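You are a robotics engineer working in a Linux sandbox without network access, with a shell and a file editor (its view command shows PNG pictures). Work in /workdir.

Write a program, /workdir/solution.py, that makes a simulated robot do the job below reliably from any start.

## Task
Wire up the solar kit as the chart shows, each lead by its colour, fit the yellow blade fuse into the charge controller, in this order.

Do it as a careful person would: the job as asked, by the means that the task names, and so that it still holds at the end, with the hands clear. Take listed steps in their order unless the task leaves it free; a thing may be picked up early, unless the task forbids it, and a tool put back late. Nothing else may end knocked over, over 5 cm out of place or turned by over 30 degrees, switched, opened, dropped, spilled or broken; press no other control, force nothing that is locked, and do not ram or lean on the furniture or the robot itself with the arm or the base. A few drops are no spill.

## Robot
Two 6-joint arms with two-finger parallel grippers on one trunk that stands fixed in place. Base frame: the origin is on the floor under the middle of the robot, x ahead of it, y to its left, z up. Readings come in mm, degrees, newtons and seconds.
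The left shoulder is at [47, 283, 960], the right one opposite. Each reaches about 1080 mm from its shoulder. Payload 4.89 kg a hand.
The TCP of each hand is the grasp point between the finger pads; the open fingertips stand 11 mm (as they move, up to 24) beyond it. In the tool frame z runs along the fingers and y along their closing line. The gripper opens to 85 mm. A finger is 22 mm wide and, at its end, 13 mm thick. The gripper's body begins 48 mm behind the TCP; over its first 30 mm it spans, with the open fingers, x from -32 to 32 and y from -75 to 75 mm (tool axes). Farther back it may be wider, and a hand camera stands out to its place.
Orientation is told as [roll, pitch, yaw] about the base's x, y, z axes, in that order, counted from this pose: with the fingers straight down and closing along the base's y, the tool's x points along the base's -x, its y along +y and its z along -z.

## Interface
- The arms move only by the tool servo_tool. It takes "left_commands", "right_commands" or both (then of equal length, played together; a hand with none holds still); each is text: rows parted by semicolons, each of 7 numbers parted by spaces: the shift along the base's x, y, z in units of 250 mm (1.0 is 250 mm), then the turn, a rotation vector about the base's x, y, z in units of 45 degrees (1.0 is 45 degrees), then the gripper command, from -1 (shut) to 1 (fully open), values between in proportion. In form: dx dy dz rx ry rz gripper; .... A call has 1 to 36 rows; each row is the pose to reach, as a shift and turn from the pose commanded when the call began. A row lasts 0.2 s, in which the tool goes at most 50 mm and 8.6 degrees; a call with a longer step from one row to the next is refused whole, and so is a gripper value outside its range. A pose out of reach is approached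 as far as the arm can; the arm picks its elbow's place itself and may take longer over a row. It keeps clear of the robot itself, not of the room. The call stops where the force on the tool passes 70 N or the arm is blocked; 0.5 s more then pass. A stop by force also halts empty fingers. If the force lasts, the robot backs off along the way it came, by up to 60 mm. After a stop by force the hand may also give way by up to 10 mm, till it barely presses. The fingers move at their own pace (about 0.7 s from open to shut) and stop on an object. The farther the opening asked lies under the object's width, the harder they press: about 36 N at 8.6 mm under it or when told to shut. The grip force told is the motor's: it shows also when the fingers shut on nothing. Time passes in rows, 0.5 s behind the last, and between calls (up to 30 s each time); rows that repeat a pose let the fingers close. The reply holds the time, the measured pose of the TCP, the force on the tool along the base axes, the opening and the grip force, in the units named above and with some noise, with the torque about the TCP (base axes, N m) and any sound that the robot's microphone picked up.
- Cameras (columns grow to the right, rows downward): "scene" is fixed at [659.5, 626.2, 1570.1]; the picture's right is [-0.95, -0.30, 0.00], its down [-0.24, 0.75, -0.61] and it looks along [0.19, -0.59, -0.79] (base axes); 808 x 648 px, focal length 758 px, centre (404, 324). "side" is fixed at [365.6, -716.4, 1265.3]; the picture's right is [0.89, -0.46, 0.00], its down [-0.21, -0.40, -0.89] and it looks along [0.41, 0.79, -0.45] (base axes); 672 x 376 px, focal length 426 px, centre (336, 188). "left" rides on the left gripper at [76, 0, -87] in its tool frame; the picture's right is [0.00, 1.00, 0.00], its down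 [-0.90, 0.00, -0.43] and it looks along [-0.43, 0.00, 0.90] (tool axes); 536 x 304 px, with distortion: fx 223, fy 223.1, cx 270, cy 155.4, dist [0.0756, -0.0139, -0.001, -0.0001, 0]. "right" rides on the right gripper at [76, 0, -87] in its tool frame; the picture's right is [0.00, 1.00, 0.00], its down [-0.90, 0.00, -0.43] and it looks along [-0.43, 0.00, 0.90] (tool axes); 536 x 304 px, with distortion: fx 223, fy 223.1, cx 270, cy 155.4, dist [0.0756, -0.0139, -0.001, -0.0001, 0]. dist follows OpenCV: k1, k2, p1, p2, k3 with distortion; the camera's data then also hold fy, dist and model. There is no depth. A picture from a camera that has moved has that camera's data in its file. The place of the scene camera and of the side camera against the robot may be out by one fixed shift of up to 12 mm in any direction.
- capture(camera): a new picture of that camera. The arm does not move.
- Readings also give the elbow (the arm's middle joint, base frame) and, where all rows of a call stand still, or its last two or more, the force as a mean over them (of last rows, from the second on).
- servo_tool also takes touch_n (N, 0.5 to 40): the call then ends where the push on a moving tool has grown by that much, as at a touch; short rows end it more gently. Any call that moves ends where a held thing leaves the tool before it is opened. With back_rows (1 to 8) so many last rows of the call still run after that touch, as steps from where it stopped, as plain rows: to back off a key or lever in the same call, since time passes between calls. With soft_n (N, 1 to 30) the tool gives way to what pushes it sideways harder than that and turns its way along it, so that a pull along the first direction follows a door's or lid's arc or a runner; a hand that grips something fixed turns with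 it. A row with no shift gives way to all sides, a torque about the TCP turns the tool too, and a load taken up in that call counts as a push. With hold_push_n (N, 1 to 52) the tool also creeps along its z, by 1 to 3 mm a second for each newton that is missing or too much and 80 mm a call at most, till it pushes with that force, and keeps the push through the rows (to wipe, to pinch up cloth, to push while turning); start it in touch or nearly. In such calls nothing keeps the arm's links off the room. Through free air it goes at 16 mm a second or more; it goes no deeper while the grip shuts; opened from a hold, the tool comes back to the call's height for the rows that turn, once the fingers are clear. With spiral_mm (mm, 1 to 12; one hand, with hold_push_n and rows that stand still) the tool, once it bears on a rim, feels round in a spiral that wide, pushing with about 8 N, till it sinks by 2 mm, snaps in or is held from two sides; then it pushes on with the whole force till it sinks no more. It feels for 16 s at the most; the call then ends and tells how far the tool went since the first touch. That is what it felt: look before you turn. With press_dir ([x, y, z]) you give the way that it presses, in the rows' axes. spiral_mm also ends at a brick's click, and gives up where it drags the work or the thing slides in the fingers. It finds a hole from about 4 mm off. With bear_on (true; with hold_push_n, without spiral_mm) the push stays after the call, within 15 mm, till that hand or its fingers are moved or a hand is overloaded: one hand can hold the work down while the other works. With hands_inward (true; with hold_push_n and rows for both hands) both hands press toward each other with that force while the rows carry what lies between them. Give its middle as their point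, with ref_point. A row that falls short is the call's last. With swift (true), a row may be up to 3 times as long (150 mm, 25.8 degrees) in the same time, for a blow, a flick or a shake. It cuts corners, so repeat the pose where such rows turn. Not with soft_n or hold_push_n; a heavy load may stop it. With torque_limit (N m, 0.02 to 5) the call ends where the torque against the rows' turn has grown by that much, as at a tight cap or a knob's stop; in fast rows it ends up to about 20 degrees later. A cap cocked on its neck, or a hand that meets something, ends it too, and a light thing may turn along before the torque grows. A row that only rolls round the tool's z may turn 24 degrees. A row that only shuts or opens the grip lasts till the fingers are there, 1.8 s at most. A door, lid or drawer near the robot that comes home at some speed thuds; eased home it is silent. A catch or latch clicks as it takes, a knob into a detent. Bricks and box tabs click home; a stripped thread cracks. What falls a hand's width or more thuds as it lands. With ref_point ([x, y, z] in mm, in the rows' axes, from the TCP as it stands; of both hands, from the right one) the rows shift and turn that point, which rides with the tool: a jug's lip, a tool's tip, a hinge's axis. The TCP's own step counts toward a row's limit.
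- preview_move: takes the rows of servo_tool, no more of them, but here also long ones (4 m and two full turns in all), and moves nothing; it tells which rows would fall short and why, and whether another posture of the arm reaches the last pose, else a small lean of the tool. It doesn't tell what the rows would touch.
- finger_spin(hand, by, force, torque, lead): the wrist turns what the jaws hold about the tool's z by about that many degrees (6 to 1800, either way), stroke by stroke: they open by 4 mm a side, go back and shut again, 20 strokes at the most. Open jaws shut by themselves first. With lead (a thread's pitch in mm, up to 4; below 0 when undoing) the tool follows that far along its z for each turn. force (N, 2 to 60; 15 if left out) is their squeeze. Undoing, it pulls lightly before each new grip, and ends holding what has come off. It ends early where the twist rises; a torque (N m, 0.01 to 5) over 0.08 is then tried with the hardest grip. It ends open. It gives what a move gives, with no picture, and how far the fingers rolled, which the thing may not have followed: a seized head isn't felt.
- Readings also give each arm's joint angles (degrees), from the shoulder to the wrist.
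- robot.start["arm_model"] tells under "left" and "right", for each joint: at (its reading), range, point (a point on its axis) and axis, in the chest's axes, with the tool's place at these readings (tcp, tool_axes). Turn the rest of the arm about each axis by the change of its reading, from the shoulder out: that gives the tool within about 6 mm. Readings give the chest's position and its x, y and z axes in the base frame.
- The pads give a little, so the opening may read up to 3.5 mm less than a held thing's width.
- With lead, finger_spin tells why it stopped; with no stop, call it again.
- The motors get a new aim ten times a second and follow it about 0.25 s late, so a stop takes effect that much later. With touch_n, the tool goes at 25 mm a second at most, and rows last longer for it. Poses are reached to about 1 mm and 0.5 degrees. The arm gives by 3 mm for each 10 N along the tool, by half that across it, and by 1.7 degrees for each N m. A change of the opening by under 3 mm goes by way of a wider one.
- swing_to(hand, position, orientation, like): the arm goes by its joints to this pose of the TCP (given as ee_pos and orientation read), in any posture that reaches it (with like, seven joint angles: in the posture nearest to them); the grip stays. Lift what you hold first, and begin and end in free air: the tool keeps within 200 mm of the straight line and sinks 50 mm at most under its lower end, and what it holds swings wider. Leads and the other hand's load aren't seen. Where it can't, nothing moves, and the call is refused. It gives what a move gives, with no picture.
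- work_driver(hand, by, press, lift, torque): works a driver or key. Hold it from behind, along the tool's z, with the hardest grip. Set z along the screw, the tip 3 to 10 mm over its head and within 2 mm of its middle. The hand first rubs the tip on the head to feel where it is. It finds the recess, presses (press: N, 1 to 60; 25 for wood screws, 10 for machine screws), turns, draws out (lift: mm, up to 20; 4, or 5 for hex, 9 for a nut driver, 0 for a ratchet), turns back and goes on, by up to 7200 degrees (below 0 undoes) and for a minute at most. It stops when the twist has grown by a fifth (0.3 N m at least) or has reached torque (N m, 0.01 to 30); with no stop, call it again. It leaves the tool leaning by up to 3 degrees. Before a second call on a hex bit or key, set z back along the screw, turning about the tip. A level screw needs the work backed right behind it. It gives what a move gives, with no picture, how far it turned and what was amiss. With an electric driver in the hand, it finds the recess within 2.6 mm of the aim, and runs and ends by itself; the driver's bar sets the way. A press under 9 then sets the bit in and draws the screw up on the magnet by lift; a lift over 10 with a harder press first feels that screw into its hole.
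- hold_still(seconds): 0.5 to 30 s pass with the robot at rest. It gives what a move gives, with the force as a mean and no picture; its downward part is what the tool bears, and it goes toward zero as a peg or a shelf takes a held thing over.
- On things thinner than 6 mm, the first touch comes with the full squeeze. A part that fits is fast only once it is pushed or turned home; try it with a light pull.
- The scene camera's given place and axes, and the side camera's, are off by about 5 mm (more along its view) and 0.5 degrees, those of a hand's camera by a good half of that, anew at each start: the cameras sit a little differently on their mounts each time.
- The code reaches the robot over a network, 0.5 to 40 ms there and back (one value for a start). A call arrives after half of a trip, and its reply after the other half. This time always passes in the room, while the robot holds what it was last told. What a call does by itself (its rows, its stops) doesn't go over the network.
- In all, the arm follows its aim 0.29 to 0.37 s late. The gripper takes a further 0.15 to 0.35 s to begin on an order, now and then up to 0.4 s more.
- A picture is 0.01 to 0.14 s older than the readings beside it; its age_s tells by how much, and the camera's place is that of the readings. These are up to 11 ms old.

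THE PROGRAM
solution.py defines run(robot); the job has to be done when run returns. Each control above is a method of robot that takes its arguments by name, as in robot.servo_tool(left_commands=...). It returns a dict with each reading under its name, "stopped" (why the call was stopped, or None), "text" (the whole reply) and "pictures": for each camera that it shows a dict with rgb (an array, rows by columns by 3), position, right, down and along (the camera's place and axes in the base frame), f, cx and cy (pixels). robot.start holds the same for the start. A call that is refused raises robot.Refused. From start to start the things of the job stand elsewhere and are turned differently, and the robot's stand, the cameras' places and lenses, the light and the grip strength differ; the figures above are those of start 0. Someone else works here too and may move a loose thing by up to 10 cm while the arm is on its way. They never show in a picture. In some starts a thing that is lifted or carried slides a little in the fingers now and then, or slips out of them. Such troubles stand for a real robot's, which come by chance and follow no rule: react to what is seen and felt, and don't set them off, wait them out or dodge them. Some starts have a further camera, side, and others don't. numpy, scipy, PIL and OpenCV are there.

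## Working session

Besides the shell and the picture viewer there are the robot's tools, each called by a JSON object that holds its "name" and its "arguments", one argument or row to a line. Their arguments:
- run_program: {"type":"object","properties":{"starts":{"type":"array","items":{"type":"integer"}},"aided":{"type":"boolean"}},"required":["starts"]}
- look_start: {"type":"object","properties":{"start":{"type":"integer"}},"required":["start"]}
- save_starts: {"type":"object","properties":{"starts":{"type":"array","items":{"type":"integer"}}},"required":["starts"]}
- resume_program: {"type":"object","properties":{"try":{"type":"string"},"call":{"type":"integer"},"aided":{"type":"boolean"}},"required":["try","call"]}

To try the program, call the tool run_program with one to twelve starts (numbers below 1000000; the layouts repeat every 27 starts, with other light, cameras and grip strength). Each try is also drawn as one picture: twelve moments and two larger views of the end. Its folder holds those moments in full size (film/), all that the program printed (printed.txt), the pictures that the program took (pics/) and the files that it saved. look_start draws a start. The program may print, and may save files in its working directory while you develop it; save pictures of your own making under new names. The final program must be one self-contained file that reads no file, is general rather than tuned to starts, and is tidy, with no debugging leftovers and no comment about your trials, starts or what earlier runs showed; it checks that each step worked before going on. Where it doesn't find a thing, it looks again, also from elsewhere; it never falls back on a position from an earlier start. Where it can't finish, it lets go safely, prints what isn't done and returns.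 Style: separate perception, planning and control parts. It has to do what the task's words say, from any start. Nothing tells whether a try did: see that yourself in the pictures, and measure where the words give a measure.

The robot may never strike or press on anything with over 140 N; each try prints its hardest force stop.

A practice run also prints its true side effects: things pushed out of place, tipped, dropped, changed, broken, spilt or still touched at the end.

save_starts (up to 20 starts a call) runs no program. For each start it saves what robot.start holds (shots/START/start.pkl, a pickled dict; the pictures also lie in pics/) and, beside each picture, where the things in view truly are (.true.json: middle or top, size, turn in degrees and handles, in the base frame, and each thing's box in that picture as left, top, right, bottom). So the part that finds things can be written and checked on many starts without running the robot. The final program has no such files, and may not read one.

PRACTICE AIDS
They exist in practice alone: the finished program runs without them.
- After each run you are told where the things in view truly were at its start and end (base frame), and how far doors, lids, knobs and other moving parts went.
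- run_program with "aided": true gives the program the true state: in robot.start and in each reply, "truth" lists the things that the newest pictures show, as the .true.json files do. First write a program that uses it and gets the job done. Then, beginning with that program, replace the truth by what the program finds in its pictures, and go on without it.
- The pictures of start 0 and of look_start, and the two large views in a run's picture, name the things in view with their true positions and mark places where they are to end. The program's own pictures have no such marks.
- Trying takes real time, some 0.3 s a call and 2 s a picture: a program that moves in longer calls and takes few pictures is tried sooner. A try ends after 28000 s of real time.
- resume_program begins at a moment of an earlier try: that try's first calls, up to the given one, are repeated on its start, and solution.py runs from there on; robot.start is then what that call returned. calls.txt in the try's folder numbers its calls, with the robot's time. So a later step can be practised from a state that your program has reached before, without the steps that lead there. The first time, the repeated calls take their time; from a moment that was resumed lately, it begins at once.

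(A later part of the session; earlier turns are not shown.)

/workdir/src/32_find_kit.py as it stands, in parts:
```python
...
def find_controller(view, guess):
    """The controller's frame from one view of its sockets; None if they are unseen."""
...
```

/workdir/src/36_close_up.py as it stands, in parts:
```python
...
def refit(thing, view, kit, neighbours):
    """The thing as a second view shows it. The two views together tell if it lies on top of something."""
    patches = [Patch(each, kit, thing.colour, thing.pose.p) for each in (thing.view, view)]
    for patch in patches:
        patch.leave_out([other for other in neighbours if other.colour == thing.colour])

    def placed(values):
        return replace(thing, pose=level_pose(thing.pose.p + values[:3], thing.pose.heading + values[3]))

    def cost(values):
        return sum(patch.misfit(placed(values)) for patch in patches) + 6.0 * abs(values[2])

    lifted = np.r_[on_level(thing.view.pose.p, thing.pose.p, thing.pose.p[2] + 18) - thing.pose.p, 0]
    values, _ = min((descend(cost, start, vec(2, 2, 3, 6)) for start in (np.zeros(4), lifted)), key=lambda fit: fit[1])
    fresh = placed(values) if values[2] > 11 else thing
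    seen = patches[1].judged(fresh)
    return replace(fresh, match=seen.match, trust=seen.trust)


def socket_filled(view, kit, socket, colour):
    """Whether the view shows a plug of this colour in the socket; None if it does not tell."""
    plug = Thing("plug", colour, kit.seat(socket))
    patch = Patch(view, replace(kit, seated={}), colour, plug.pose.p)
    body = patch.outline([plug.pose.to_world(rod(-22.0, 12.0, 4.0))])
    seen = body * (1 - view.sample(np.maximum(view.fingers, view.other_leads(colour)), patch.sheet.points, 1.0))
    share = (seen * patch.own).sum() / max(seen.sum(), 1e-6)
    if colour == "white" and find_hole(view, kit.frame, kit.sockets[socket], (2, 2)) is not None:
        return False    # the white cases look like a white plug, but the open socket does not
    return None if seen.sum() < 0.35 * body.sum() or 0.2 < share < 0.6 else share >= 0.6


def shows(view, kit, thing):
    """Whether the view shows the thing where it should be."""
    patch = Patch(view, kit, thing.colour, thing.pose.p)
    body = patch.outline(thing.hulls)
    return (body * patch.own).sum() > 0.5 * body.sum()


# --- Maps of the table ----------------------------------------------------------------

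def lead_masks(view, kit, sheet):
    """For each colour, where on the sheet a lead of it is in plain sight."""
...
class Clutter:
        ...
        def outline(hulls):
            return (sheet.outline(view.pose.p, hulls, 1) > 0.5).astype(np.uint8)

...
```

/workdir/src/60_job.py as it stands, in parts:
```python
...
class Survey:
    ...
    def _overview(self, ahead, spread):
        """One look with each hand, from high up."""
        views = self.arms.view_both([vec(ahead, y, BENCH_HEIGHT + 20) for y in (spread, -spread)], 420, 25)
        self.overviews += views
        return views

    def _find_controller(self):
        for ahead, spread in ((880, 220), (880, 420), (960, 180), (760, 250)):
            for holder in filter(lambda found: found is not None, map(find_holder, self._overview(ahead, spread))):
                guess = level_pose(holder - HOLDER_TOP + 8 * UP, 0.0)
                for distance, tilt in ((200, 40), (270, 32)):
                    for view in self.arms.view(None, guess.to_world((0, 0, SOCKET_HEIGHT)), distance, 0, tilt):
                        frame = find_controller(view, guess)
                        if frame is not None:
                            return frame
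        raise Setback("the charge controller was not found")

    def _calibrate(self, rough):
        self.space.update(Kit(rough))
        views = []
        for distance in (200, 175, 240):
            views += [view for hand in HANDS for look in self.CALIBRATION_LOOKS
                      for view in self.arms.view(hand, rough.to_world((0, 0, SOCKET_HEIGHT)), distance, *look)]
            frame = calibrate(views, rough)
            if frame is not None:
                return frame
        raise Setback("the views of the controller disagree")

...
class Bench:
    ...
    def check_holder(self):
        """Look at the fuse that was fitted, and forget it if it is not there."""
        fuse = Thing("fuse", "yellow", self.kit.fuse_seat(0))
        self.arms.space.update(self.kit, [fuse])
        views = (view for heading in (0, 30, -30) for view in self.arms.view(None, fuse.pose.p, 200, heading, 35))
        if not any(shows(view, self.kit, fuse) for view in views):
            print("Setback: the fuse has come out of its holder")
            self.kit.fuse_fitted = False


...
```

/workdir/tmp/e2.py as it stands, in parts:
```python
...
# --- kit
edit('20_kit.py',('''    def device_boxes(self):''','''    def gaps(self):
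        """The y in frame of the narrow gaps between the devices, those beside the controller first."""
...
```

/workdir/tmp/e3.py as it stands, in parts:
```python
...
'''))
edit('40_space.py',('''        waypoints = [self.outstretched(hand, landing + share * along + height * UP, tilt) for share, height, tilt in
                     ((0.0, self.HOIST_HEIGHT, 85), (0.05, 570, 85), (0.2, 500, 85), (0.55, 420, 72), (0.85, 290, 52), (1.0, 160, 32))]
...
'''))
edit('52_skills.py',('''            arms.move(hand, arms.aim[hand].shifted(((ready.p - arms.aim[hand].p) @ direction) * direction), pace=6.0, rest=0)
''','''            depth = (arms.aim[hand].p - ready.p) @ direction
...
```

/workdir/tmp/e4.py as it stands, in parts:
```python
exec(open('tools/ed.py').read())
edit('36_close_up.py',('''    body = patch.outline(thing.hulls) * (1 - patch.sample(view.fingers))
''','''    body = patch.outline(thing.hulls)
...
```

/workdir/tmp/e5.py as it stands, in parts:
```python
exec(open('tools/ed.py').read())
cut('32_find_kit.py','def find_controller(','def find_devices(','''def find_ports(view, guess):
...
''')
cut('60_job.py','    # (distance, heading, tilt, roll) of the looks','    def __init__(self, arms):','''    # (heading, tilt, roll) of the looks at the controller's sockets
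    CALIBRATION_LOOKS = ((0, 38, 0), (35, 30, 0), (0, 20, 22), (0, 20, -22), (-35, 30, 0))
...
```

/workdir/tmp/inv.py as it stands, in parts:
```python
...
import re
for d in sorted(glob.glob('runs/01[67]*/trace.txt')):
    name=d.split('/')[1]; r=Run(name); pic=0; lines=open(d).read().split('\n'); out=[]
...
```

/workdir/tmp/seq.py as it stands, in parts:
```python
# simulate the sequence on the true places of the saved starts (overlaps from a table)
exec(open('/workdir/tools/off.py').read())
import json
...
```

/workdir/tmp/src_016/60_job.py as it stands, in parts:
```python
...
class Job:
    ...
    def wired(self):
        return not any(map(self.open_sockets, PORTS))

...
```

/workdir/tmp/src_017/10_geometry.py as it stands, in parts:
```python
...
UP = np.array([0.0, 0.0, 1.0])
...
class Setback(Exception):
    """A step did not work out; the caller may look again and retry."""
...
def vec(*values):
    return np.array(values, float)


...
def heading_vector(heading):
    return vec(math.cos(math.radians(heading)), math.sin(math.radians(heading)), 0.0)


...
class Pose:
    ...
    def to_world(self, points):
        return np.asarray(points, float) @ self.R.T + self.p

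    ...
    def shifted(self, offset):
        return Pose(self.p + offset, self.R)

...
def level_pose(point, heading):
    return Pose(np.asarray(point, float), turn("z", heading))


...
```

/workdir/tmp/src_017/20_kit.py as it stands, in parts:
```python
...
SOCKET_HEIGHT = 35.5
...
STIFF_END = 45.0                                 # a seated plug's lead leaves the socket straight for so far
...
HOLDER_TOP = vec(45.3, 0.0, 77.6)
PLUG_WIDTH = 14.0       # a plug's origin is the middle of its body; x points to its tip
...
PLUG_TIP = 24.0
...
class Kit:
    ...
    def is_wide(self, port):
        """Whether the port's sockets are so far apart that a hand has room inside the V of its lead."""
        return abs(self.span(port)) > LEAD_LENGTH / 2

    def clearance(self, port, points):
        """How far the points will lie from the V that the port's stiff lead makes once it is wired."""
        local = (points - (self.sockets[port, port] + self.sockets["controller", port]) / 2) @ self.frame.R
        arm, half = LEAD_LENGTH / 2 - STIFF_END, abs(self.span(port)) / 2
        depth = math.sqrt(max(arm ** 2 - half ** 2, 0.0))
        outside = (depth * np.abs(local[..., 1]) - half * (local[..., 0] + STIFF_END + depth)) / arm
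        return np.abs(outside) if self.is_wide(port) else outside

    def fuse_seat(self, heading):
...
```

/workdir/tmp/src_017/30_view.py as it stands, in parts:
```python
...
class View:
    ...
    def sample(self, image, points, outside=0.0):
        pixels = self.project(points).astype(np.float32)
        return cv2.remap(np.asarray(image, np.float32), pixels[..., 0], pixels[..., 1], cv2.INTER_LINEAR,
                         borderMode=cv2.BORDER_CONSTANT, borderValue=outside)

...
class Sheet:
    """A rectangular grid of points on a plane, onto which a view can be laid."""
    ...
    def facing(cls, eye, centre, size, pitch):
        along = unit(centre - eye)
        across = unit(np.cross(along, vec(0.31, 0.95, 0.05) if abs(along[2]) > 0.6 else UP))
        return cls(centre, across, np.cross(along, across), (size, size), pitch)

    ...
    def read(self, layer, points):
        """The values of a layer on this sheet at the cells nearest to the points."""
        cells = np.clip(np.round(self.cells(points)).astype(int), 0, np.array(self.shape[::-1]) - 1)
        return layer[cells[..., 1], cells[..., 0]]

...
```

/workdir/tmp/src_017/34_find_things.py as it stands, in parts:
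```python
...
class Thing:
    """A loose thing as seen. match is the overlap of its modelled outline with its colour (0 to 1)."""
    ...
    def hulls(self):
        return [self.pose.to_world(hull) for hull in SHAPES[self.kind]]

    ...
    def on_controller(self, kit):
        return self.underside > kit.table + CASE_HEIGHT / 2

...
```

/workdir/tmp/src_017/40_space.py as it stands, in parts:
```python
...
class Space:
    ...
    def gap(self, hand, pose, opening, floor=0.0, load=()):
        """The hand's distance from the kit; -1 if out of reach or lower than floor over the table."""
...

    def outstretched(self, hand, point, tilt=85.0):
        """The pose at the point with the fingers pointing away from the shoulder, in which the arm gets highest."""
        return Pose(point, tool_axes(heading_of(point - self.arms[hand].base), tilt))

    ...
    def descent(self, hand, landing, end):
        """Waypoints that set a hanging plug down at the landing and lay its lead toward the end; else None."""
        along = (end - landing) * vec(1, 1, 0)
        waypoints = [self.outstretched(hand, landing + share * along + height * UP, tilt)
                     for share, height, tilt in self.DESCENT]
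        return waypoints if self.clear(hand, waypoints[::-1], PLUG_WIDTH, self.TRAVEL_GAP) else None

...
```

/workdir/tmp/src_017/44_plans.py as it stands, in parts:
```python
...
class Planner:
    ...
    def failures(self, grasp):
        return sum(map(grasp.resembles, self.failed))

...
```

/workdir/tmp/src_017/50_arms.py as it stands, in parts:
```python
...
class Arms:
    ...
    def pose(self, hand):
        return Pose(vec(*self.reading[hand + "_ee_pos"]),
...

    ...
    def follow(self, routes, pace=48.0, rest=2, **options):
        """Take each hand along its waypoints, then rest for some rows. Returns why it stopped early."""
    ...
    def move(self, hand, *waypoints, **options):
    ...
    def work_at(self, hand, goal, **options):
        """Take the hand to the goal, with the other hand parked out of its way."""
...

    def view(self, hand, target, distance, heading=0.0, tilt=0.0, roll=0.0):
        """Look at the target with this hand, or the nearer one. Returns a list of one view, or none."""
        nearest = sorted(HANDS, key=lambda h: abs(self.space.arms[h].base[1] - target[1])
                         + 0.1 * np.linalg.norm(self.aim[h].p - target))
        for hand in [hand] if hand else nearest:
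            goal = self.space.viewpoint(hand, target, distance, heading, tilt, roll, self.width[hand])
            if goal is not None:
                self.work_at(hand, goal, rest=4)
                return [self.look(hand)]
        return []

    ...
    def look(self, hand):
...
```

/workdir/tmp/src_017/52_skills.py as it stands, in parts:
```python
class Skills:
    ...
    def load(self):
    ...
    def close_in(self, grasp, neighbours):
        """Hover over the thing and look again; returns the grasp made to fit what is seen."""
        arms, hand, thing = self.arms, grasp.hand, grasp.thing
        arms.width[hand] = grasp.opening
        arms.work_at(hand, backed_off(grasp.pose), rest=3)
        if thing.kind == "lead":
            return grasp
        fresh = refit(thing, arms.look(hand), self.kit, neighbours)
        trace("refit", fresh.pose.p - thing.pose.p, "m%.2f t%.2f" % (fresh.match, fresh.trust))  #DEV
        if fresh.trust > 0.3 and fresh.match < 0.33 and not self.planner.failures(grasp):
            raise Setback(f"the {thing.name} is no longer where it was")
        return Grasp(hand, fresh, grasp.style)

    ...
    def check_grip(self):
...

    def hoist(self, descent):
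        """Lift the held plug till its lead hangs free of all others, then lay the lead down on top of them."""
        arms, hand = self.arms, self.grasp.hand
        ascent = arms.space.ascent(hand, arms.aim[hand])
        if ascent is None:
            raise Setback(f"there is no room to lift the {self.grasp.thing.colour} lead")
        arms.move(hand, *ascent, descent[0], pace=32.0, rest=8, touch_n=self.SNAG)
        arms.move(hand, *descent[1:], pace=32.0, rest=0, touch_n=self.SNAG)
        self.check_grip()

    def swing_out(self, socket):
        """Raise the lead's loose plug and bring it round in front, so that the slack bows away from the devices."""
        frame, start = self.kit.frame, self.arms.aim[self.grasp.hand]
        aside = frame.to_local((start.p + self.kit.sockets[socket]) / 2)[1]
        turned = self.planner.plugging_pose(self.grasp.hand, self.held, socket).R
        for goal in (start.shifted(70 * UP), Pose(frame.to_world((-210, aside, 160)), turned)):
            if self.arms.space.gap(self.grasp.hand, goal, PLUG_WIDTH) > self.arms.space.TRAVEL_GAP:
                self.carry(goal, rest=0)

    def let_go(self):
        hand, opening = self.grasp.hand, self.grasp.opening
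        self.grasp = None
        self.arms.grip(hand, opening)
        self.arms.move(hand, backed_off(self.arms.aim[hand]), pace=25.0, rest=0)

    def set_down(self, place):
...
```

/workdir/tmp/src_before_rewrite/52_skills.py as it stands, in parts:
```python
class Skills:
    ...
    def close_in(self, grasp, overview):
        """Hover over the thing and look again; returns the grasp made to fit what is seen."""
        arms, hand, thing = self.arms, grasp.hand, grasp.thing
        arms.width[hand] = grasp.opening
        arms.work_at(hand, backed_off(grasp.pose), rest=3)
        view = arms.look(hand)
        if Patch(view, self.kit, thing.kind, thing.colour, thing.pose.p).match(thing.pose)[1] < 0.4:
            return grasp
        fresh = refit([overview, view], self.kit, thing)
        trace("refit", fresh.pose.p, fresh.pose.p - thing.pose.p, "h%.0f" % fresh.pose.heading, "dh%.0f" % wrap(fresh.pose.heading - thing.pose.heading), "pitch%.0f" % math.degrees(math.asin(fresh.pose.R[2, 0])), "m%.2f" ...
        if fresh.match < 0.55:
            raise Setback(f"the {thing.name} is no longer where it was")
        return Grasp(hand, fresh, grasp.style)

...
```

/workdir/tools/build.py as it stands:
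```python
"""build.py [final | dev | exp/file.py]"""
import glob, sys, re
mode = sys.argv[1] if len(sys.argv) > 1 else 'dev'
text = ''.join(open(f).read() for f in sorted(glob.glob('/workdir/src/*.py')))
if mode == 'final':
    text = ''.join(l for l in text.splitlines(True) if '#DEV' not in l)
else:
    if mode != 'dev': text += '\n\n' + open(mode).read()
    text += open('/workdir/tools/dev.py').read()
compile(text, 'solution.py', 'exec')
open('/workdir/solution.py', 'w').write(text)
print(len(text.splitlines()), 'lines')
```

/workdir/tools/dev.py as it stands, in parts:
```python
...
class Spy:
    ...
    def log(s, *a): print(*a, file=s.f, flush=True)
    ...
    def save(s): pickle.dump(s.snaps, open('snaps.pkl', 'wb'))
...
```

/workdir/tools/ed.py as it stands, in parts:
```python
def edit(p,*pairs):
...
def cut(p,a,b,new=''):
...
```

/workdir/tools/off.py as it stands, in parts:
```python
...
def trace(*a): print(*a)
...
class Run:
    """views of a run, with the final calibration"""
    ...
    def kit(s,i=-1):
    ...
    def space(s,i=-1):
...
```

View /workdir/tmp/a.png

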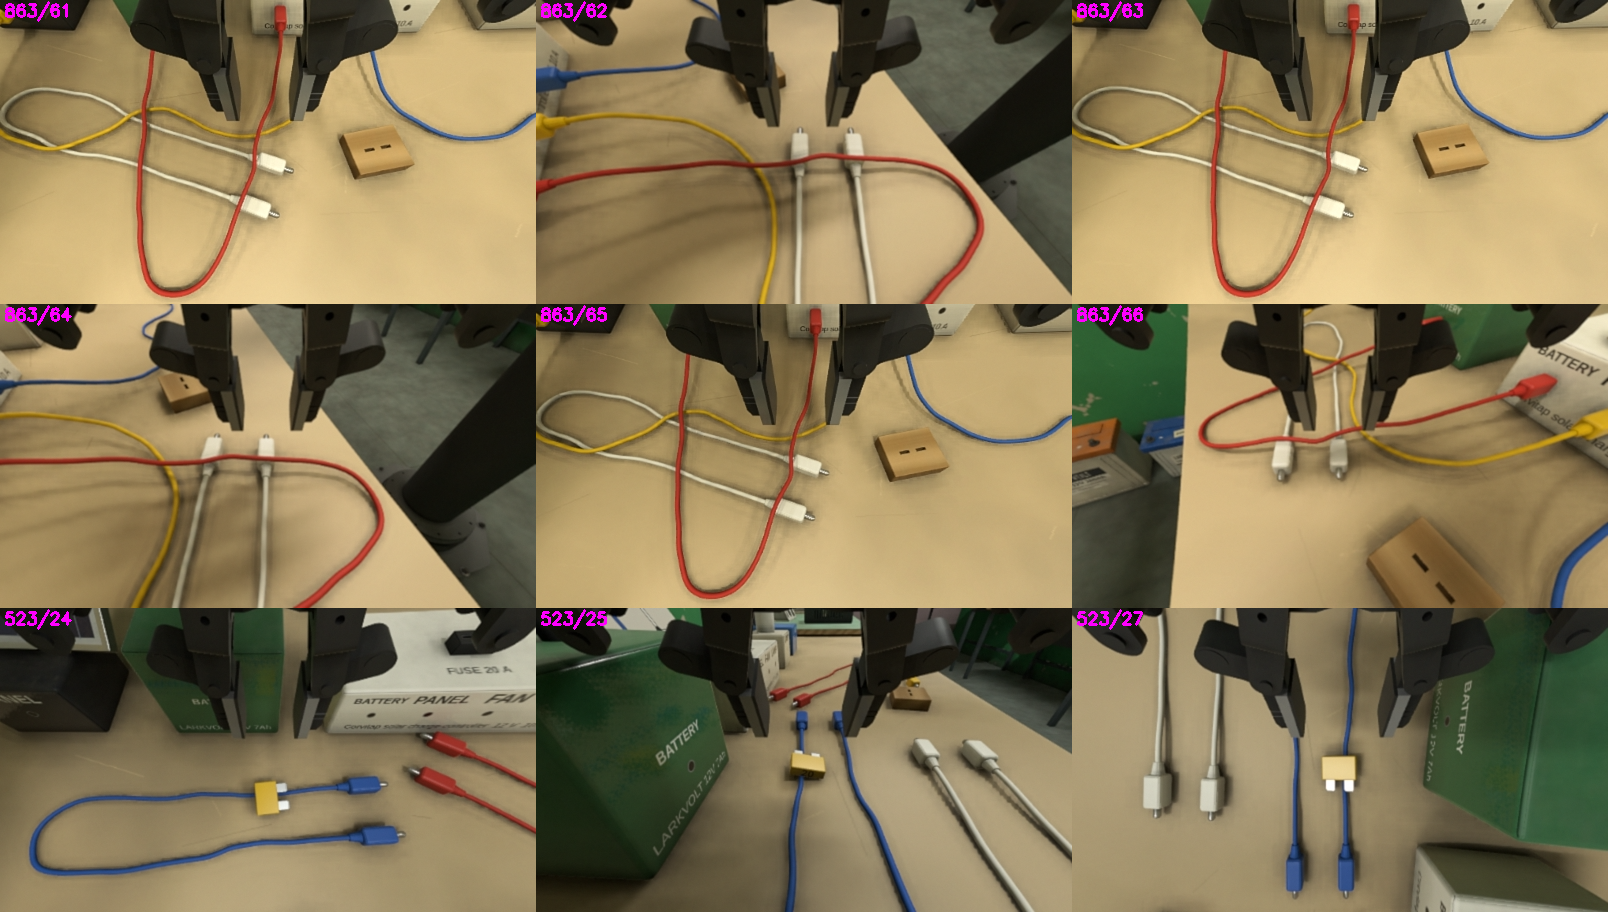

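```bash
cd /workdir; python3 tmp/seq.py 2>&1 | tail -30 | cut -c1-110 > tmp/seq_old.txt; cat > tmp/e6.py <<'E'
exec(open('tools/ed.py').read())
edit('20_kit.py',('''        """How far the points will lie from the V that the port's stiff lead makes once it is wired."""
''','''        """How far the points will lie from the port's stiff lead once it is wired: a wide V, or a narrow U."""
'''),('''        depth = math.sqrt(max(arm ** 2 - half ** 2, 0.0))
        outside = (depth * np.abs(local[..., 1]) - half * (local[..., 0] + STIFF_END + depth)) / arm
        return np.abs(outside) if self.is_wide(port) else outside
''','''        if not self.is_wide(port):
            return np.abs(local[..., 1]) - 0.75 * half
        depth = math.sqrt(max(arm ** 2 - half ** 2, 0.0))
        return np.abs(depth * np.abs(local[..., 1]) - half * (local[..., 0] + STIFF_END + depth)) / arm
'''))
cut('36_close_up.py','def shows(','\n\n# --- Maps','''def coverage(view, image, thing):
    """The mean of an image of the view over the outline of the thing's body."""
    sheet = Sheet.facing(view.pose.p, thing.pose.p, 80, 1.0)
    body = sheet.outline(view.pose.p, thing.hulls[:1])
    return float((body * view.sample(image, sheet.points)).sum() / body.sum())


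def has_gone(thing, view, kit):
    """Whether the view shows the bare surface where the thing was."""
    return coverage(view, view.layers["grey"] if thing.on_controller(kit) else view.bare, thing) > 0.5
''')
edit('60_job.py',('''        if not any(shows(view, self.kit, fuse) for view in views):''','''        if not any(coverage(view, view.layers[fuse.colour], fuse) > 0.5 for view in views):'''))
cut('36_close_up.py','    fresh = placed(values) if values[2] > 11','\n\ndef socket_filled','''    return placed(values) if values[2] > 11 else thing
''')
edit('52_skills.py',('''        fresh = refit(thing, arms.look(hand), self.kit, neighbours)
        trace("refit", fresh.pose.p - thing.pose.p, "m%.2f t%.2f" % (fresh.match, fresh.trust))  #DEV
        if fresh.trust > 0.3 and fresh.match < 0.33 and not self.planner.failures(grasp):
''','''        view = arms.look(hand)
        fresh = refit(thing, view, self.kit, neighbours)
        trace("refit", fresh.pose.p - thing.pose.p, "bare %.2f" % coverage(view, view.bare, fresh))  #DEV
        if has_gone(fresh, view, self.kit) and not self.planner.failures(grasp):
'''))
cut('52_skills.py','    def hoist(self','    def swing_out','''    def hoist(self, descent):
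        """Lift the held plug till its lead hangs free of all others, then lay the lead down on top of them."""
        arms, hand = self.arms, self.grasp.hand
        start = arms.aim[hand]
        if not self._raise_to(descent[0]):
            # A wired lead that lies close behind the plug catches on it, so draw more lead through beneath it.
            onward = arms.space.farthest(hand, start, 120 * heading_vector(self.grasp.thing.pose.heading))
            trace("SETBACK snag, drawing through", onward.p - start.p)  #DEV
            arms.move(hand, start, onward, pace=32.0, touch_n=self.SNAG)
            if not self._raise_to(descent[0]):
                raise Setback(f"the {self.grasp.thing.colour} lead is caught")
        arms.move(hand, *descent[1:], pace=32.0, rest=0, touch_n=self.SNAG)
        self.check_grip()

    def _raise_to(self, top):
        """False if the lead snags on the way up."""
        arms, hand = self.arms, self.grasp.hand
        ascent = arms.space.ascent(hand, arms.aim[hand])
        if ascent is None:
            raise Setback(f"there is no room to lift the {self.grasp.thing.colour} lead")
        stopped = arms.follow({hand: [*ascent, top]}, pace=32.0, rest=8, touch_n=self.SNAG)
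        self.check_grip()
        return not stopped

''')
edit('40_space.py',('''    def outstretched(self''','''    def farthest(self, hand, start, shift):
        """The pose as far along the shift as the hand can go with a plug."""
        poses = [start.shifted(share * shift) for share in np.linspace(0, 1, 9)]
        return [start, *itertools.takewhile(lambda pose: self.gap(hand, pose, PLUG_WIDTH) > PLUG_TIP, poses)][-1]

    def outstretched(self'''))
edit('50_arms.py',('''    def view(self, hand, target, distance, heading=0.0, tilt=0.0, roll=0.0):''','''    def view(self, hand, target, distance, heading=0.0, tilt=0.0, roll=0.0, **options):'''),
('''                self.work_at(hand, goal, rest=4)''','''                self.work_at(hand, goal, rest=4, **options)'''))
cut('60_job.py','    def _find_controller(self):','    def _calibrate','''    def _find_controller(self):
        for ahead, spread in ((880, 220), (880, 420), (960, 180), (760, 250)):
            for holder in map(find_holder, self._overview(ahead, spread)):
                frame = None if holder is None else self._confirm(level_pose(holder - HOLDER_TOP + 8 * UP, 0.0))
                if frame is not None:
                    return frame
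        raise Setback("the charge controller was not found")

    def _confirm(self, guess):
        """The controller's frame if it stands near the guess. Nothing is mapped yet, so the hand feels its way."""
        try:
            for distance, tilt in ((200, 40), (270, 32)):
                for view in self.arms.view(None, guess.to_world((0, 0, SOCKET_HEIGHT)), distance, 0, tilt, touch_n=8.0):
                    frame = find_controller(view, guess)
                    if frame is not None:
                        return frame
        except Setback as setback:
            print(f"Setback: {setback}")
        return None

''')
E
python3 tmp/e6.py; python3 tmp/seq.py 2>&1 | tail -30 | cut -c1-110 > tmp/seq_new.txt; diff tmp/seq_old.txt tmp/seq_new.txt
cat > tmp/hg.py <<'E'
exec(open('tools/off.py').read())
import re
A=[];B=[]
for d in sorted(glob.glob('runs/01[67]*/trace.txt')):
    name=d.split('/')[1]; r=Run(name); last=None; sights=''
    for l in open(d):
        if l.startswith('    sight'): sights=l
        m=re.match(r'\s+plan (\w+) (plug|fuse) \[\s*([-\d.]+)\s+([-\d.]+)\s+([-\d.]+)',l)
        if m:
            p=vec(*map(float,m.groups()[2:])); hs=[(abs(float(a)-p[0])+abs(float(b)-p[1]),float(h)) for a,b,h in re.findall(r'array\(\[\s*([-\d.]+)\s*,\s*([-\d.]+)\s*,[^)]*\), (-?\d+)',sights)]
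            last=Thing(m[2],m[1],level_pose(p,min(hs)[1]))
        m=re.match(r'#\d+ pic (\d+) \w+ .*close_in',l)
        if m and last:
            v=r.view(int(m[1])); k=r.kit(int(m[1])); g=v.layers['grey'] if last.on_controller(k) else v.bare
            A.append((round(coverage(v,g,last),2),name[9:],m[1],last.name))
            if not last.on_controller(k): B.append(max(coverage(v,g,replace(last,pose=last.pose.shifted(last.pose.R[:,1]*s))) for s in (-32,32)))
print(len(A),sorted(A)[-6:]); print(np.percentile(B,[2,10,25,50]).round(2).tolist())
E
python3 tmp/hg.py
```

```text
4c4
< 3 [2, 2, 2, 2] yellow 94, blue 56, red 53, white 0
---
> 3 [2, 2, 2, 2] yellow 94, blue 56, (white), red 99, white 0
6c6
< 5 [2, 2, 2, 2] yellow 66, blue 47, red 99, white 0
---
> 5 [2, 2, 2, 2] yellow 66, blue 47, red 74, white 0
12c12
< 11 [2, 2, 2, 2] blue 39, yellow 99, red 33, white 0
---
> 11 [2, 2, 2, 2] blue 39, yellow 99, (white), red 99, white 0
14c14
< 13 [2, 2, 2, 2] blue 57, yellow 99, red 99, white 0
---
> 13 [2, 2, 2, 2] blue 57, yellow 99, red 62, white 0
16c16
< 15 [2, 2, 2, 2] blue 62, yellow 99, red 43, white 0
---
> 15 [2, 2, 2, 2] blue 62, yellow 99, (white), red 99, white 0
23c23
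< 22 [2, 2, 2, 2] blue 40, yellow 89, red 58, white 0
---
> 22 [2, 2, 2, 2] blue 40, yellow 89, (white), red 99, white 0
27c27
< 26 [2, 2, 2, 2] yellow 60, blue 60, red 34, white 0
---
> 26 [2, 2, 2, 2] yellow 60, blue 60, (white), red 99, white 0
230 [(0.12, '617', '68', 'white plug'), (0.12, '863', '68', 'white plug'), (0.15, '81', '79', 'white plug'), (0.28, '699', '71', 'white plug'), (0.34, '100', '63', 'red plug'), (0.75, '523', '27', 'yellow fuse')]
[0.51, 0.82, 1.0, 1.0]
```

{"name": "save_starts", "arguments": {
  "starts": [2000,2001,2002,2003,2004,2005,2006,2007,2008,2009,2010,2011,2012,2013,2014,2015,2016,2017,2018,2019]
}}

```text
shots/2000: start.pkl, pics/000_scene.true.json, pics/000_right.true.json, pics/000_left.true.json, pics/000_side.true.json
shots/2001: start.pkl, pics/000_scene.true.json, pics/000_right.true.json, pics/000_left.true.json, pics/000_side.true.json
shots/2002: start.pkl, pics/000_scene.true.json, pics/000_right.true.json, pics/000_left.true.json, pics/000_side.true.json
shots/2003: start.pkl, pics/000_scene.true.json, pics/000_right.true.json, pics/000_left.true.json, pics/000_side.true.json
shots/2004: start.pkl, pics/000_scene.true.json, pics/000_right.true.json, pics/000_left.true.json, pics/000_side.true.json
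shots/2005: start.pkl, pics/000_scene.true.json, pics/000_right.true.json, pics/000_left.true.json, pics/000_side.true.json
shots/2006: start.pkl, pics/000_scene.true.json, pics/000_right.true.json, pics/000_left.true.json, pics/000_side.true.json
shots/2007: start.pkl, pics/000_scene.true.json, pics/000_right.true.json, pics/000_left.true.json, pics/000_side.true.json
shots/2008: start.pkl, pics/000_scene.true.json, pics/000_right.true.json, pics/000_left.true.json, pics/000_side.true.json
shots/2009: start.pkl, pics/000_scene.true.json, pics/000_right.true.json, pics/000_left.true.json, pics/000_side.true.json
shots/2010: start.pkl, pics/000_scene.true.json, pics/000_right.true.json, pics/000_left.true.json, pics/000_side.true.json
shots/2011: start.pkl, pics/000_scene.true.json, pics/000_right.true.json, pics/000_left.true.json, pics/000_side.true.json
shots/2012: start.pkl, pics/000_scene.true.json, pics/000_right.true.json, pics/000_left.true.json, pics/000_side.true.json
shots/2013: start.pkl, pics/000_scene.true.json, pics/000_right.true.json, pics/000_left.true.json, pics/000_side.true.json
shots/2014: start.pkl, pics/000_scene.true.json, pics/000_right.true.json, pics/000_left.true.json, pics/000_side.true.json
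shots/2015: start.pkl, pics/000_scene.true.json, pics/000_right.true.json, pics/000_left.true.json, pics/000_side.true.json
shots/2016: start.pkl, pics/000_scene.true.json, pics/000_right.true.json, pics/000_left.true.json, pics/000_side.true.json
shots/2017: start.pkl, pics/000_scene.true.json, pics/000_right.true.json, pics/000_left.true.json, pics/000_side.true.json
shots/2018: start.pkl, pics/000_scene.true.json, pics/000_right.true.json, pics/000_left.true.json, pics/000_side.true.json
shots/2019: start.pkl, pics/000_scene.true.json, pics/000_right.true.json, pics/000_left.true.json, pics/000_side.true.json
```

```bash
cd /workdir; python3 tools/build.py dev
```

```text
2480 lines
```

{"name": "save_starts", "arguments": {
  "starts": [2020,2021,2022,2023,2024,2025,2026,2027,2028,2029,2030,2031,2032,2033,2034,2035,2036,2037,2038,2039]
}}

```text
shots/2020: start.pkl, pics/000_scene.true.json, pics/000_right.true.json, pics/000_left.true.json, pics/000_side.true.json
shots/2021: start.pkl, pics/000_scene.true.json, pics/000_right.true.json, pics/000_left.true.json, pics/000_side.true.json
shots/2022: start.pkl, pics/000_scene.true.json, pics/000_right.true.json, pics/000_left.true.json, pics/000_side.true.json
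shots/2023: start.pkl, pics/000_scene.true.json, pics/000_right.true.json, pics/000_left.true.json, pics/000_side.true.json
shots/2024: start.pkl, pics/000_scene.true.json, pics/000_right.true.json, pics/000_left.true.json, pics/000_side.true.json
shots/2025: start.pkl, pics/000_scene.true.json, pics/000_right.true.json, pics/000_left.true.json, pics/000_side.true.json
shots/2026: start.pkl, pics/000_scene.true.json, pics/000_right.true.json, pics/000_left.true.json, pics/000_side.true.json
shots/2027: start.pkl, pics/000_scene.true.json, pics/000_right.true.json, pics/000_left.true.json, pics/000_side.true.json
shots/2028: start.pkl, pics/000_scene.true.json, pics/000_right.true.json, pics/000_left.true.json, pics/000_side.true.json
shots/2029: start.pkl, pics/000_scene.true.json, pics/000_right.true.json, pics/000_left.true.json, pics/000_side.true.json
shots/2030: start.pkl, pics/000_scene.true.json, pics/000_right.true.json, pics/000_left.true.json, pics/000_side.true.json
shots/2031: start.pkl, pics/000_scene.true.json, pics/000_right.true.json, pics/000_left.true.json, pics/000_side.true.json
shots/2032: start.pkl, pics/000_scene.true.json, pics/000_right.true.json, pics/000_left.true.json, pics/000_side.true.json
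shots/2033: start.pkl, pics/000_scene.true.json, pics/000_right.true.json, pics/000_left.true.json, pics/000_side.true.json
shots/2034: start.pkl, pics/000_scene.true.json, pics/000_right.true.json, pics/000_left.true.json, pics/000_side.true.json
shots/2035: start.pkl, pics/000_scene.true.json, pics/000_right.true.json, pics/000_left.true.json, pics/000_side.true.json
shots/2036: start.pkl, pics/000_scene.true.json, pics/000_right.true.json, pics/000_left.true.json, pics/000_side.true.json
shots/2037: start.pkl, pics/000_scene.true.json, pics/000_right.true.json, pics/000_left.true.json, pics/000_side.true.json
shots/2038: start.pkl, pics/000_scene.true.json, pics/000_right.true.json, pics/000_left.true.json, pics/000_side.true.json
shots/2039: start.pkl, pics/000_scene.true.json, pics/000_right.true.json, pics/000_left.true.json, pics/000_side.true.json
```

{"name": "save_starts", "arguments": {
  "starts": [2040,2041,2042,2043,2044,2045,2046,2047,2048,2049,2050,2051,2052,2053,2054,2055,2056,2057,2058,2059]
}}

```text
shots/2040: start.pkl, pics/000_scene.true.json, pics/000_right.true.json, pics/000_left.true.json, pics/000_side.true.json
shots/2041: start.pkl, pics/000_scene.true.json, pics/000_right.true.json, pics/000_left.true.json, pics/000_side.true.json
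shots/2042: start.pkl, pics/000_scene.true.json, pics/000_right.true.json, pics/000_left.true.json, pics/000_side.true.json
shots/2043: start.pkl, pics/000_scene.true.json, pics/000_right.true.json, pics/000_left.true.json, pics/000_side.true.json
shots/2044: start.pkl, pics/000_scene.true.json, pics/000_right.true.json, pics/000_left.true.json, pics/000_side.true.json
shots/2045: start.pkl, pics/000_scene.true.json, pics/000_right.true.json, pics/000_left.true.json, pics/000_side.true.json
shots/2046: start.pkl, pics/000_scene.true.json, pics/000_right.true.json, pics/000_left.true.json, pics/000_side.true.json
shots/2047: start.pkl, pics/000_scene.true.json, pics/000_right.true.json, pics/000_left.true.json, pics/000_side.true.json
shots/2048: start.pkl, pics/000_scene.true.json, pics/000_right.true.json, pics/000_left.true.json, pics/000_side.true.json
shots/2049: start.pkl, pics/000_scene.true.json, pics/000_right.true.json, pics/000_left.true.json, pics/000_side.true.json
shots/2050: start.pkl, pics/000_scene.true.json, pics/000_right.true.json, pics/000_left.true.json, pics/000_side.true.json
shots/2051: start.pkl, pics/000_scene.true.json, pics/000_right.true.json, pics/000_left.true.json, pics/000_side.true.json
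shots/2052: start.pkl, pics/000_scene.true.json, pics/000_right.true.json, pics/000_left.true.json, pics/000_side.true.json
shots/2053: start.pkl, pics/000_scene.true.json, pics/000_right.true.json, pics/000_left.true.json, pics/000_side.true.json
shots/2054: start.pkl, pics/000_scene.true.json, pics/000_right.true.json, pics/000_left.true.json, pics/000_side.true.json
shots/2055: start.pkl, pics/000_scene.true.json, pics/000_right.true.json, pics/000_left.true.json, pics/000_side.true.json
shots/2056: start.pkl, pics/000_scene.true.json, pics/000_right.true.json, pics/000_left.true.json, pics/000_side.true.json
shots/2057: start.pkl, pics/000_scene.true.json, pics/000_right.true.json, pics/000_left.true.json, pics/000_side.true.json
shots/2058: start.pkl, pics/000_scene.true.json, pics/000_right.true.json, pics/000_left.true.json, pics/000_side.true.json
shots/2059: start.pkl, pics/000_scene.true.json, pics/000_right.true.json, pics/000_left.true.json, pics/000_side.true.json
```

{"name": "save_starts", "arguments": {
  "starts": [2060,2061,2062,2063,2064,2065,2066,2067,2068,2069,2070,2071,2072,2073,2074,2075,2076,2077,2078,2079]
}}

```text
shots/2060: start.pkl, pics/000_scene.true.json, pics/000_right.true.json, pics/000_left.true.json, pics/000_side.true.json
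shots/2061: start.pkl, pics/000_scene.true.json, pics/000_right.true.json, pics/000_left.true.json, pics/000_side.true.json
shots/2062: start.pkl, pics/000_scene.true.json, pics/000_right.true.json, pics/000_left.true.json, pics/000_side.true.json
shots/2063: start.pkl, pics/000_scene.true.json, pics/000_right.true.json, pics/000_left.true.json, pics/000_side.true.json
shots/2064: start.pkl, pics/000_scene.true.json, pics/000_right.true.json, pics/000_left.true.json, pics/000_side.true.json
shots/2065: start.pkl, pics/000_scene.true.json, pics/000_right.true.json, pics/000_left.true.json, pics/000_side.true.json
shots/2066: start.pkl, pics/000_scene.true.json, pics/000_right.true.json, pics/000_left.true.json, pics/000_side.true.json
shots/2067: start.pkl, pics/000_scene.true.json, pics/000_right.true.json, pics/000_left.true.json, pics/000_side.true.json
shots/2068: start.pkl, pics/000_scene.true.json, pics/000_right.true.json, pics/000_left.true.json, pics/000_side.true.json
shots/2069: start.pkl, pics/000_scene.true.json, pics/000_right.true.json, pics/000_left.true.json, pics/000_side.true.json
shots/2070: start.pkl, pics/000_scene.true.json, pics/000_right.true.json, pics/000_left.true.json, pics/000_side.true.json
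shots/2071: start.pkl, pics/000_scene.true.json, pics/000_right.true.json, pics/000_left.true.json, pics/000_side.true.json
shots/2072: start.pkl, pics/000_scene.true.json, pics/000_right.true.json, pics/000_left.true.json, pics/000_side.true.json
shots/2073: start.pkl, pics/000_scene.true.json, pics/000_right.true.json, pics/000_left.true.json, pics/000_side.true.json
shots/2074: start.pkl, pics/000_scene.true.json, pics/000_right.true.json, pics/000_left.true.json, pics/000_side.true.json
shots/2075: start.pkl, pics/000_scene.true.json, pics/000_right.true.json, pics/000_left.true.json, pics/000_side.true.json
shots/2076: start.pkl, pics/000_scene.true.json, pics/000_right.true.json, pics/000_left.true.json, pics/000_side.true.json
shots/2077: start.pkl, pics/000_scene.true.json, pics/000_right.true.json, pics/000_left.true.json, pics/000_side.true.json
shots/2078: start.pkl, pics/000_scene.true.json, pics/000_right.true.json, pics/000_left.true.json, pics/000_side.true.json
shots/2079: start.pkl, pics/000_scene.true.json, pics/000_right.true.json, pics/000_left.true.json, pics/000_side.true.json
```

{"name": "save_starts", "arguments": {
  "starts": [2080,2081,2082,2083,2084,2085,2086,2087,2088,2089,2090,2091,2092,2093,2094,2095,2096,2097,2098,2099]
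}}

```text
shots/2080: start.pkl, pics/000_scene.true.json, pics/000_right.true.json, pics/000_left.true.json, pics/000_side.true.json
shots/2081: start.pkl, pics/000_scene.true.json, pics/000_right.true.json, pics/000_left.true.json, pics/000_side.true.json
shots/2082: start.pkl, pics/000_scene.true.json, pics/000_right.true.json, pics/000_left.true.json, pics/000_side.true.json
shots/2083: start.pkl, pics/000_scene.true.json, pics/000_right.true.json, pics/000_left.true.json, pics/000_side.true.json
shots/2084: start.pkl, pics/000_scene.true.json, pics/000_right.true.json, pics/000_left.true.json, pics/000_side.true.json
shots/2085: start.pkl, pics/000_scene.true.json, pics/000_right.true.json, pics/000_left.true.json, pics/000_side.true.json
shots/2086: start.pkl, pics/000_scene.true.json, pics/000_right.true.json, pics/000_left.true.json, pics/000_side.true.json
shots/2087: start.pkl, pics/000_scene.true.json, pics/000_right.true.json, pics/000_left.true.json, pics/000_side.true.json
shots/2088: start.pkl, pics/000_scene.true.json, pics/000_right.true.json, pics/000_left.true.json, pics/000_side.true.json
shots/2089: start.pkl, pics/000_scene.true.json, pics/000_right.true.json, pics/000_left.true.json, pics/000_side.true.json
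shots/2090: start.pkl, pics/000_scene.true.json, pics/000_right.true.json, pics/000_left.true.json, pics/000_side.true.json
shots/2091: start.pkl, pics/000_scene.true.json, pics/000_right.true.json, pics/000_left.true.json, pics/000_side.true.json
shots/2092: start.pkl, pics/000_scene.true.json, pics/000_right.true.json, pics/000_left.true.json, pics/000_side.true.json
shots/2093: start.pkl, pics/000_scene.true.json, pics/000_right.true.json, pics/000_left.true.json, pics/000_side.true.json
shots/2094: start.pkl, pics/000_scene.true.json, pics/000_right.true.json, pics/000_left.true.json, pics/000_side.true.json
shots/2095: start.pkl, pics/000_scene.true.json, pics/000_right.true.json, pics/000_left.true.json, pics/000_side.true.json
shots/2096: start.pkl, pics/000_scene.true.json, pics/000_right.true.json, pics/000_left.true.json, pics/000_side.true.json
shots/2097: start.pkl, pics/000_scene.true.json, pics/000_right.true.json, pics/000_left.true.json, pics/000_side.true.json
shots/2098: start.pkl, pics/000_scene.true.json, pics/000_right.true.json, pics/000_left.true.json, pics/000_side.true.json
shots/2099: start.pkl, pics/000_scene.true.json, pics/000_right.true.json, pics/000_left.true.json, pics/000_side.true.json
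```

```bash
cd /workdir; cat > tmp/ext.py <<'E'
import pickle,glob,numpy as np,cv2,sys
rows=[]
for d in glob.glob('shots/*/start.pkl'):
    s=int(d.split('/')[1]); P=pickle.load(open(d,'rb'))['pictures']
    for h in ('left','right'):
        im=P[h]['rgb'].astype('f4'); L=np.log(im+6); t=np.dstack([L[...,0]-L[...,1],L[...,2]-L[...,1]])
        m=(L[...,1]>4.2)&(t[...,0]-t[...,1]>0.25); v=t[m]; mid=np.median(v,0)
        for r in (.15,.08,.05): mid=np.median(v[np.linalg.norm(v-mid,axis=1)<r],0)
        b=m&(np.linalg.norm(cv2.blur(t,(5,5))-mid,axis=2)<.05); b=cv2.erode(b.astype('u1'),np.ones((7,7),'u1'))>0
        g=im[...,1]; noise=np.median(np.abs(g-cv2.blur(g,(3,3)))[b]) if b.any() else 0
        gr=np.hypot(cv2.Sobel(g,-1,1,0),cv2.Sobel(g,-1,0,1)); g2=cv2.GaussianBlur(g,(0,0),1.5); gr2=np.hypot(cv2.Sobel(g2,-1,1,0),cv2.Sobel(g2,-1,0,1))
        rows.append((s,h=='left',np.median(g[b]),mid[0],mid[1],noise,np.percentile(gr,99.5)/np.percentile(gr2,99.5)))
R=np.array(rows); np.save('tmp/ext.npy',R)
for j,n in enumerate(('bright','warm','cool','noise','sharp'),2):
    o=np.argsort(R[:,j]); print(n,np.percentile(R[:,j],[0,5,50,95,100]).round(2),'low',[(int(s),int(s)%27) for s in R[o[:4],0]],'high',[(int(s),int(s)%27) for s in R[o[::-1][:4],0]])
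E
python3 tmp/ext.py
```

```text
bright [ 80.   121.95 153.   190.05 206.  ] low [(2018, 20), (2065, 13), (2008, 10), (6, 6)] high [(14, 14), (2061, 9), (2086, 7), (10, 10)]
warm [-0.02  0.05  0.1   0.16  0.26] low [(2016, 18), (2075, 23), (2065, 13), (18, 18)] high [(2068, 16), (2058, 6), (2086, 7), (2052, 0)]
cool [-0.41 -0.37 -0.3  -0.24 -0.18] low [(2058, 6), (2043, 18), (2068, 16), (2071, 19)] high [(2018, 20), (37, 10), (27, 0), (2077, 25)]
noise [0.44 0.44 0.44 0.56 0.67] low [(2009, 11), (2009, 11), (17, 17), (17, 17)] high [(14, 14), (2030, 5), (2052, 0), (23, 23)]
sharp [1.42 1.51 1.8  2.13 2.33] low [(2088, 9), (2005, 7), (21, 21), (2085, 6)] high [(2087, 8), (2090, 11), (2097, 18), (2029, 4)]
```

```bash
cd /workdir && ls && ls runs | tail -20 && wc -l src/* solution.py
```

```text
exp
pics
runs
shots
solution.py
src
start0
tmp
tools
016_start100
016_start101
016_start102
016_start81
016_start83
016_start85
016_start89
016_start98
017_start1013
017_start1083
017_start1179
017_start282
017_start367
017_start433
017_start523
017_start617
017_start699
017_start781
017_start863
017_start924
    19 src/00_head.py
   102 src/10_geometry.py
   144 src/20_kit.py
   182 src/30_view.py
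   206 src/32_find_kit.py
   215 src/34_find_things.py
   151 src/36_close_up.py
   183 src/40_space.py
   134 src/42_grasps.py
   282 src/44_plans.py
    47 src/46_sequence.py
   146 src/50_arms.py
   204 src/52_skills.py
   420 src/60_job.py
  2480 solution.py
  4915 total
```

```bash
cd /workdir && python3 tools/build.py dev && python3 -c "import ast;ast.parse(open('solution.py').read())" && cp -r src tmp/src_018 && python3 -c "
for s in (2018,2065,2061,2086,2030,2090,2012,2013,2020,433,2016,2068): print(s, s%27)"
```

```text
2480 lines
2018 20
2065 13
2061 9
2086 7
2030 5
2090 11
2012 14
2013 15
2020 22
433 1
2016 18
2068 16
```

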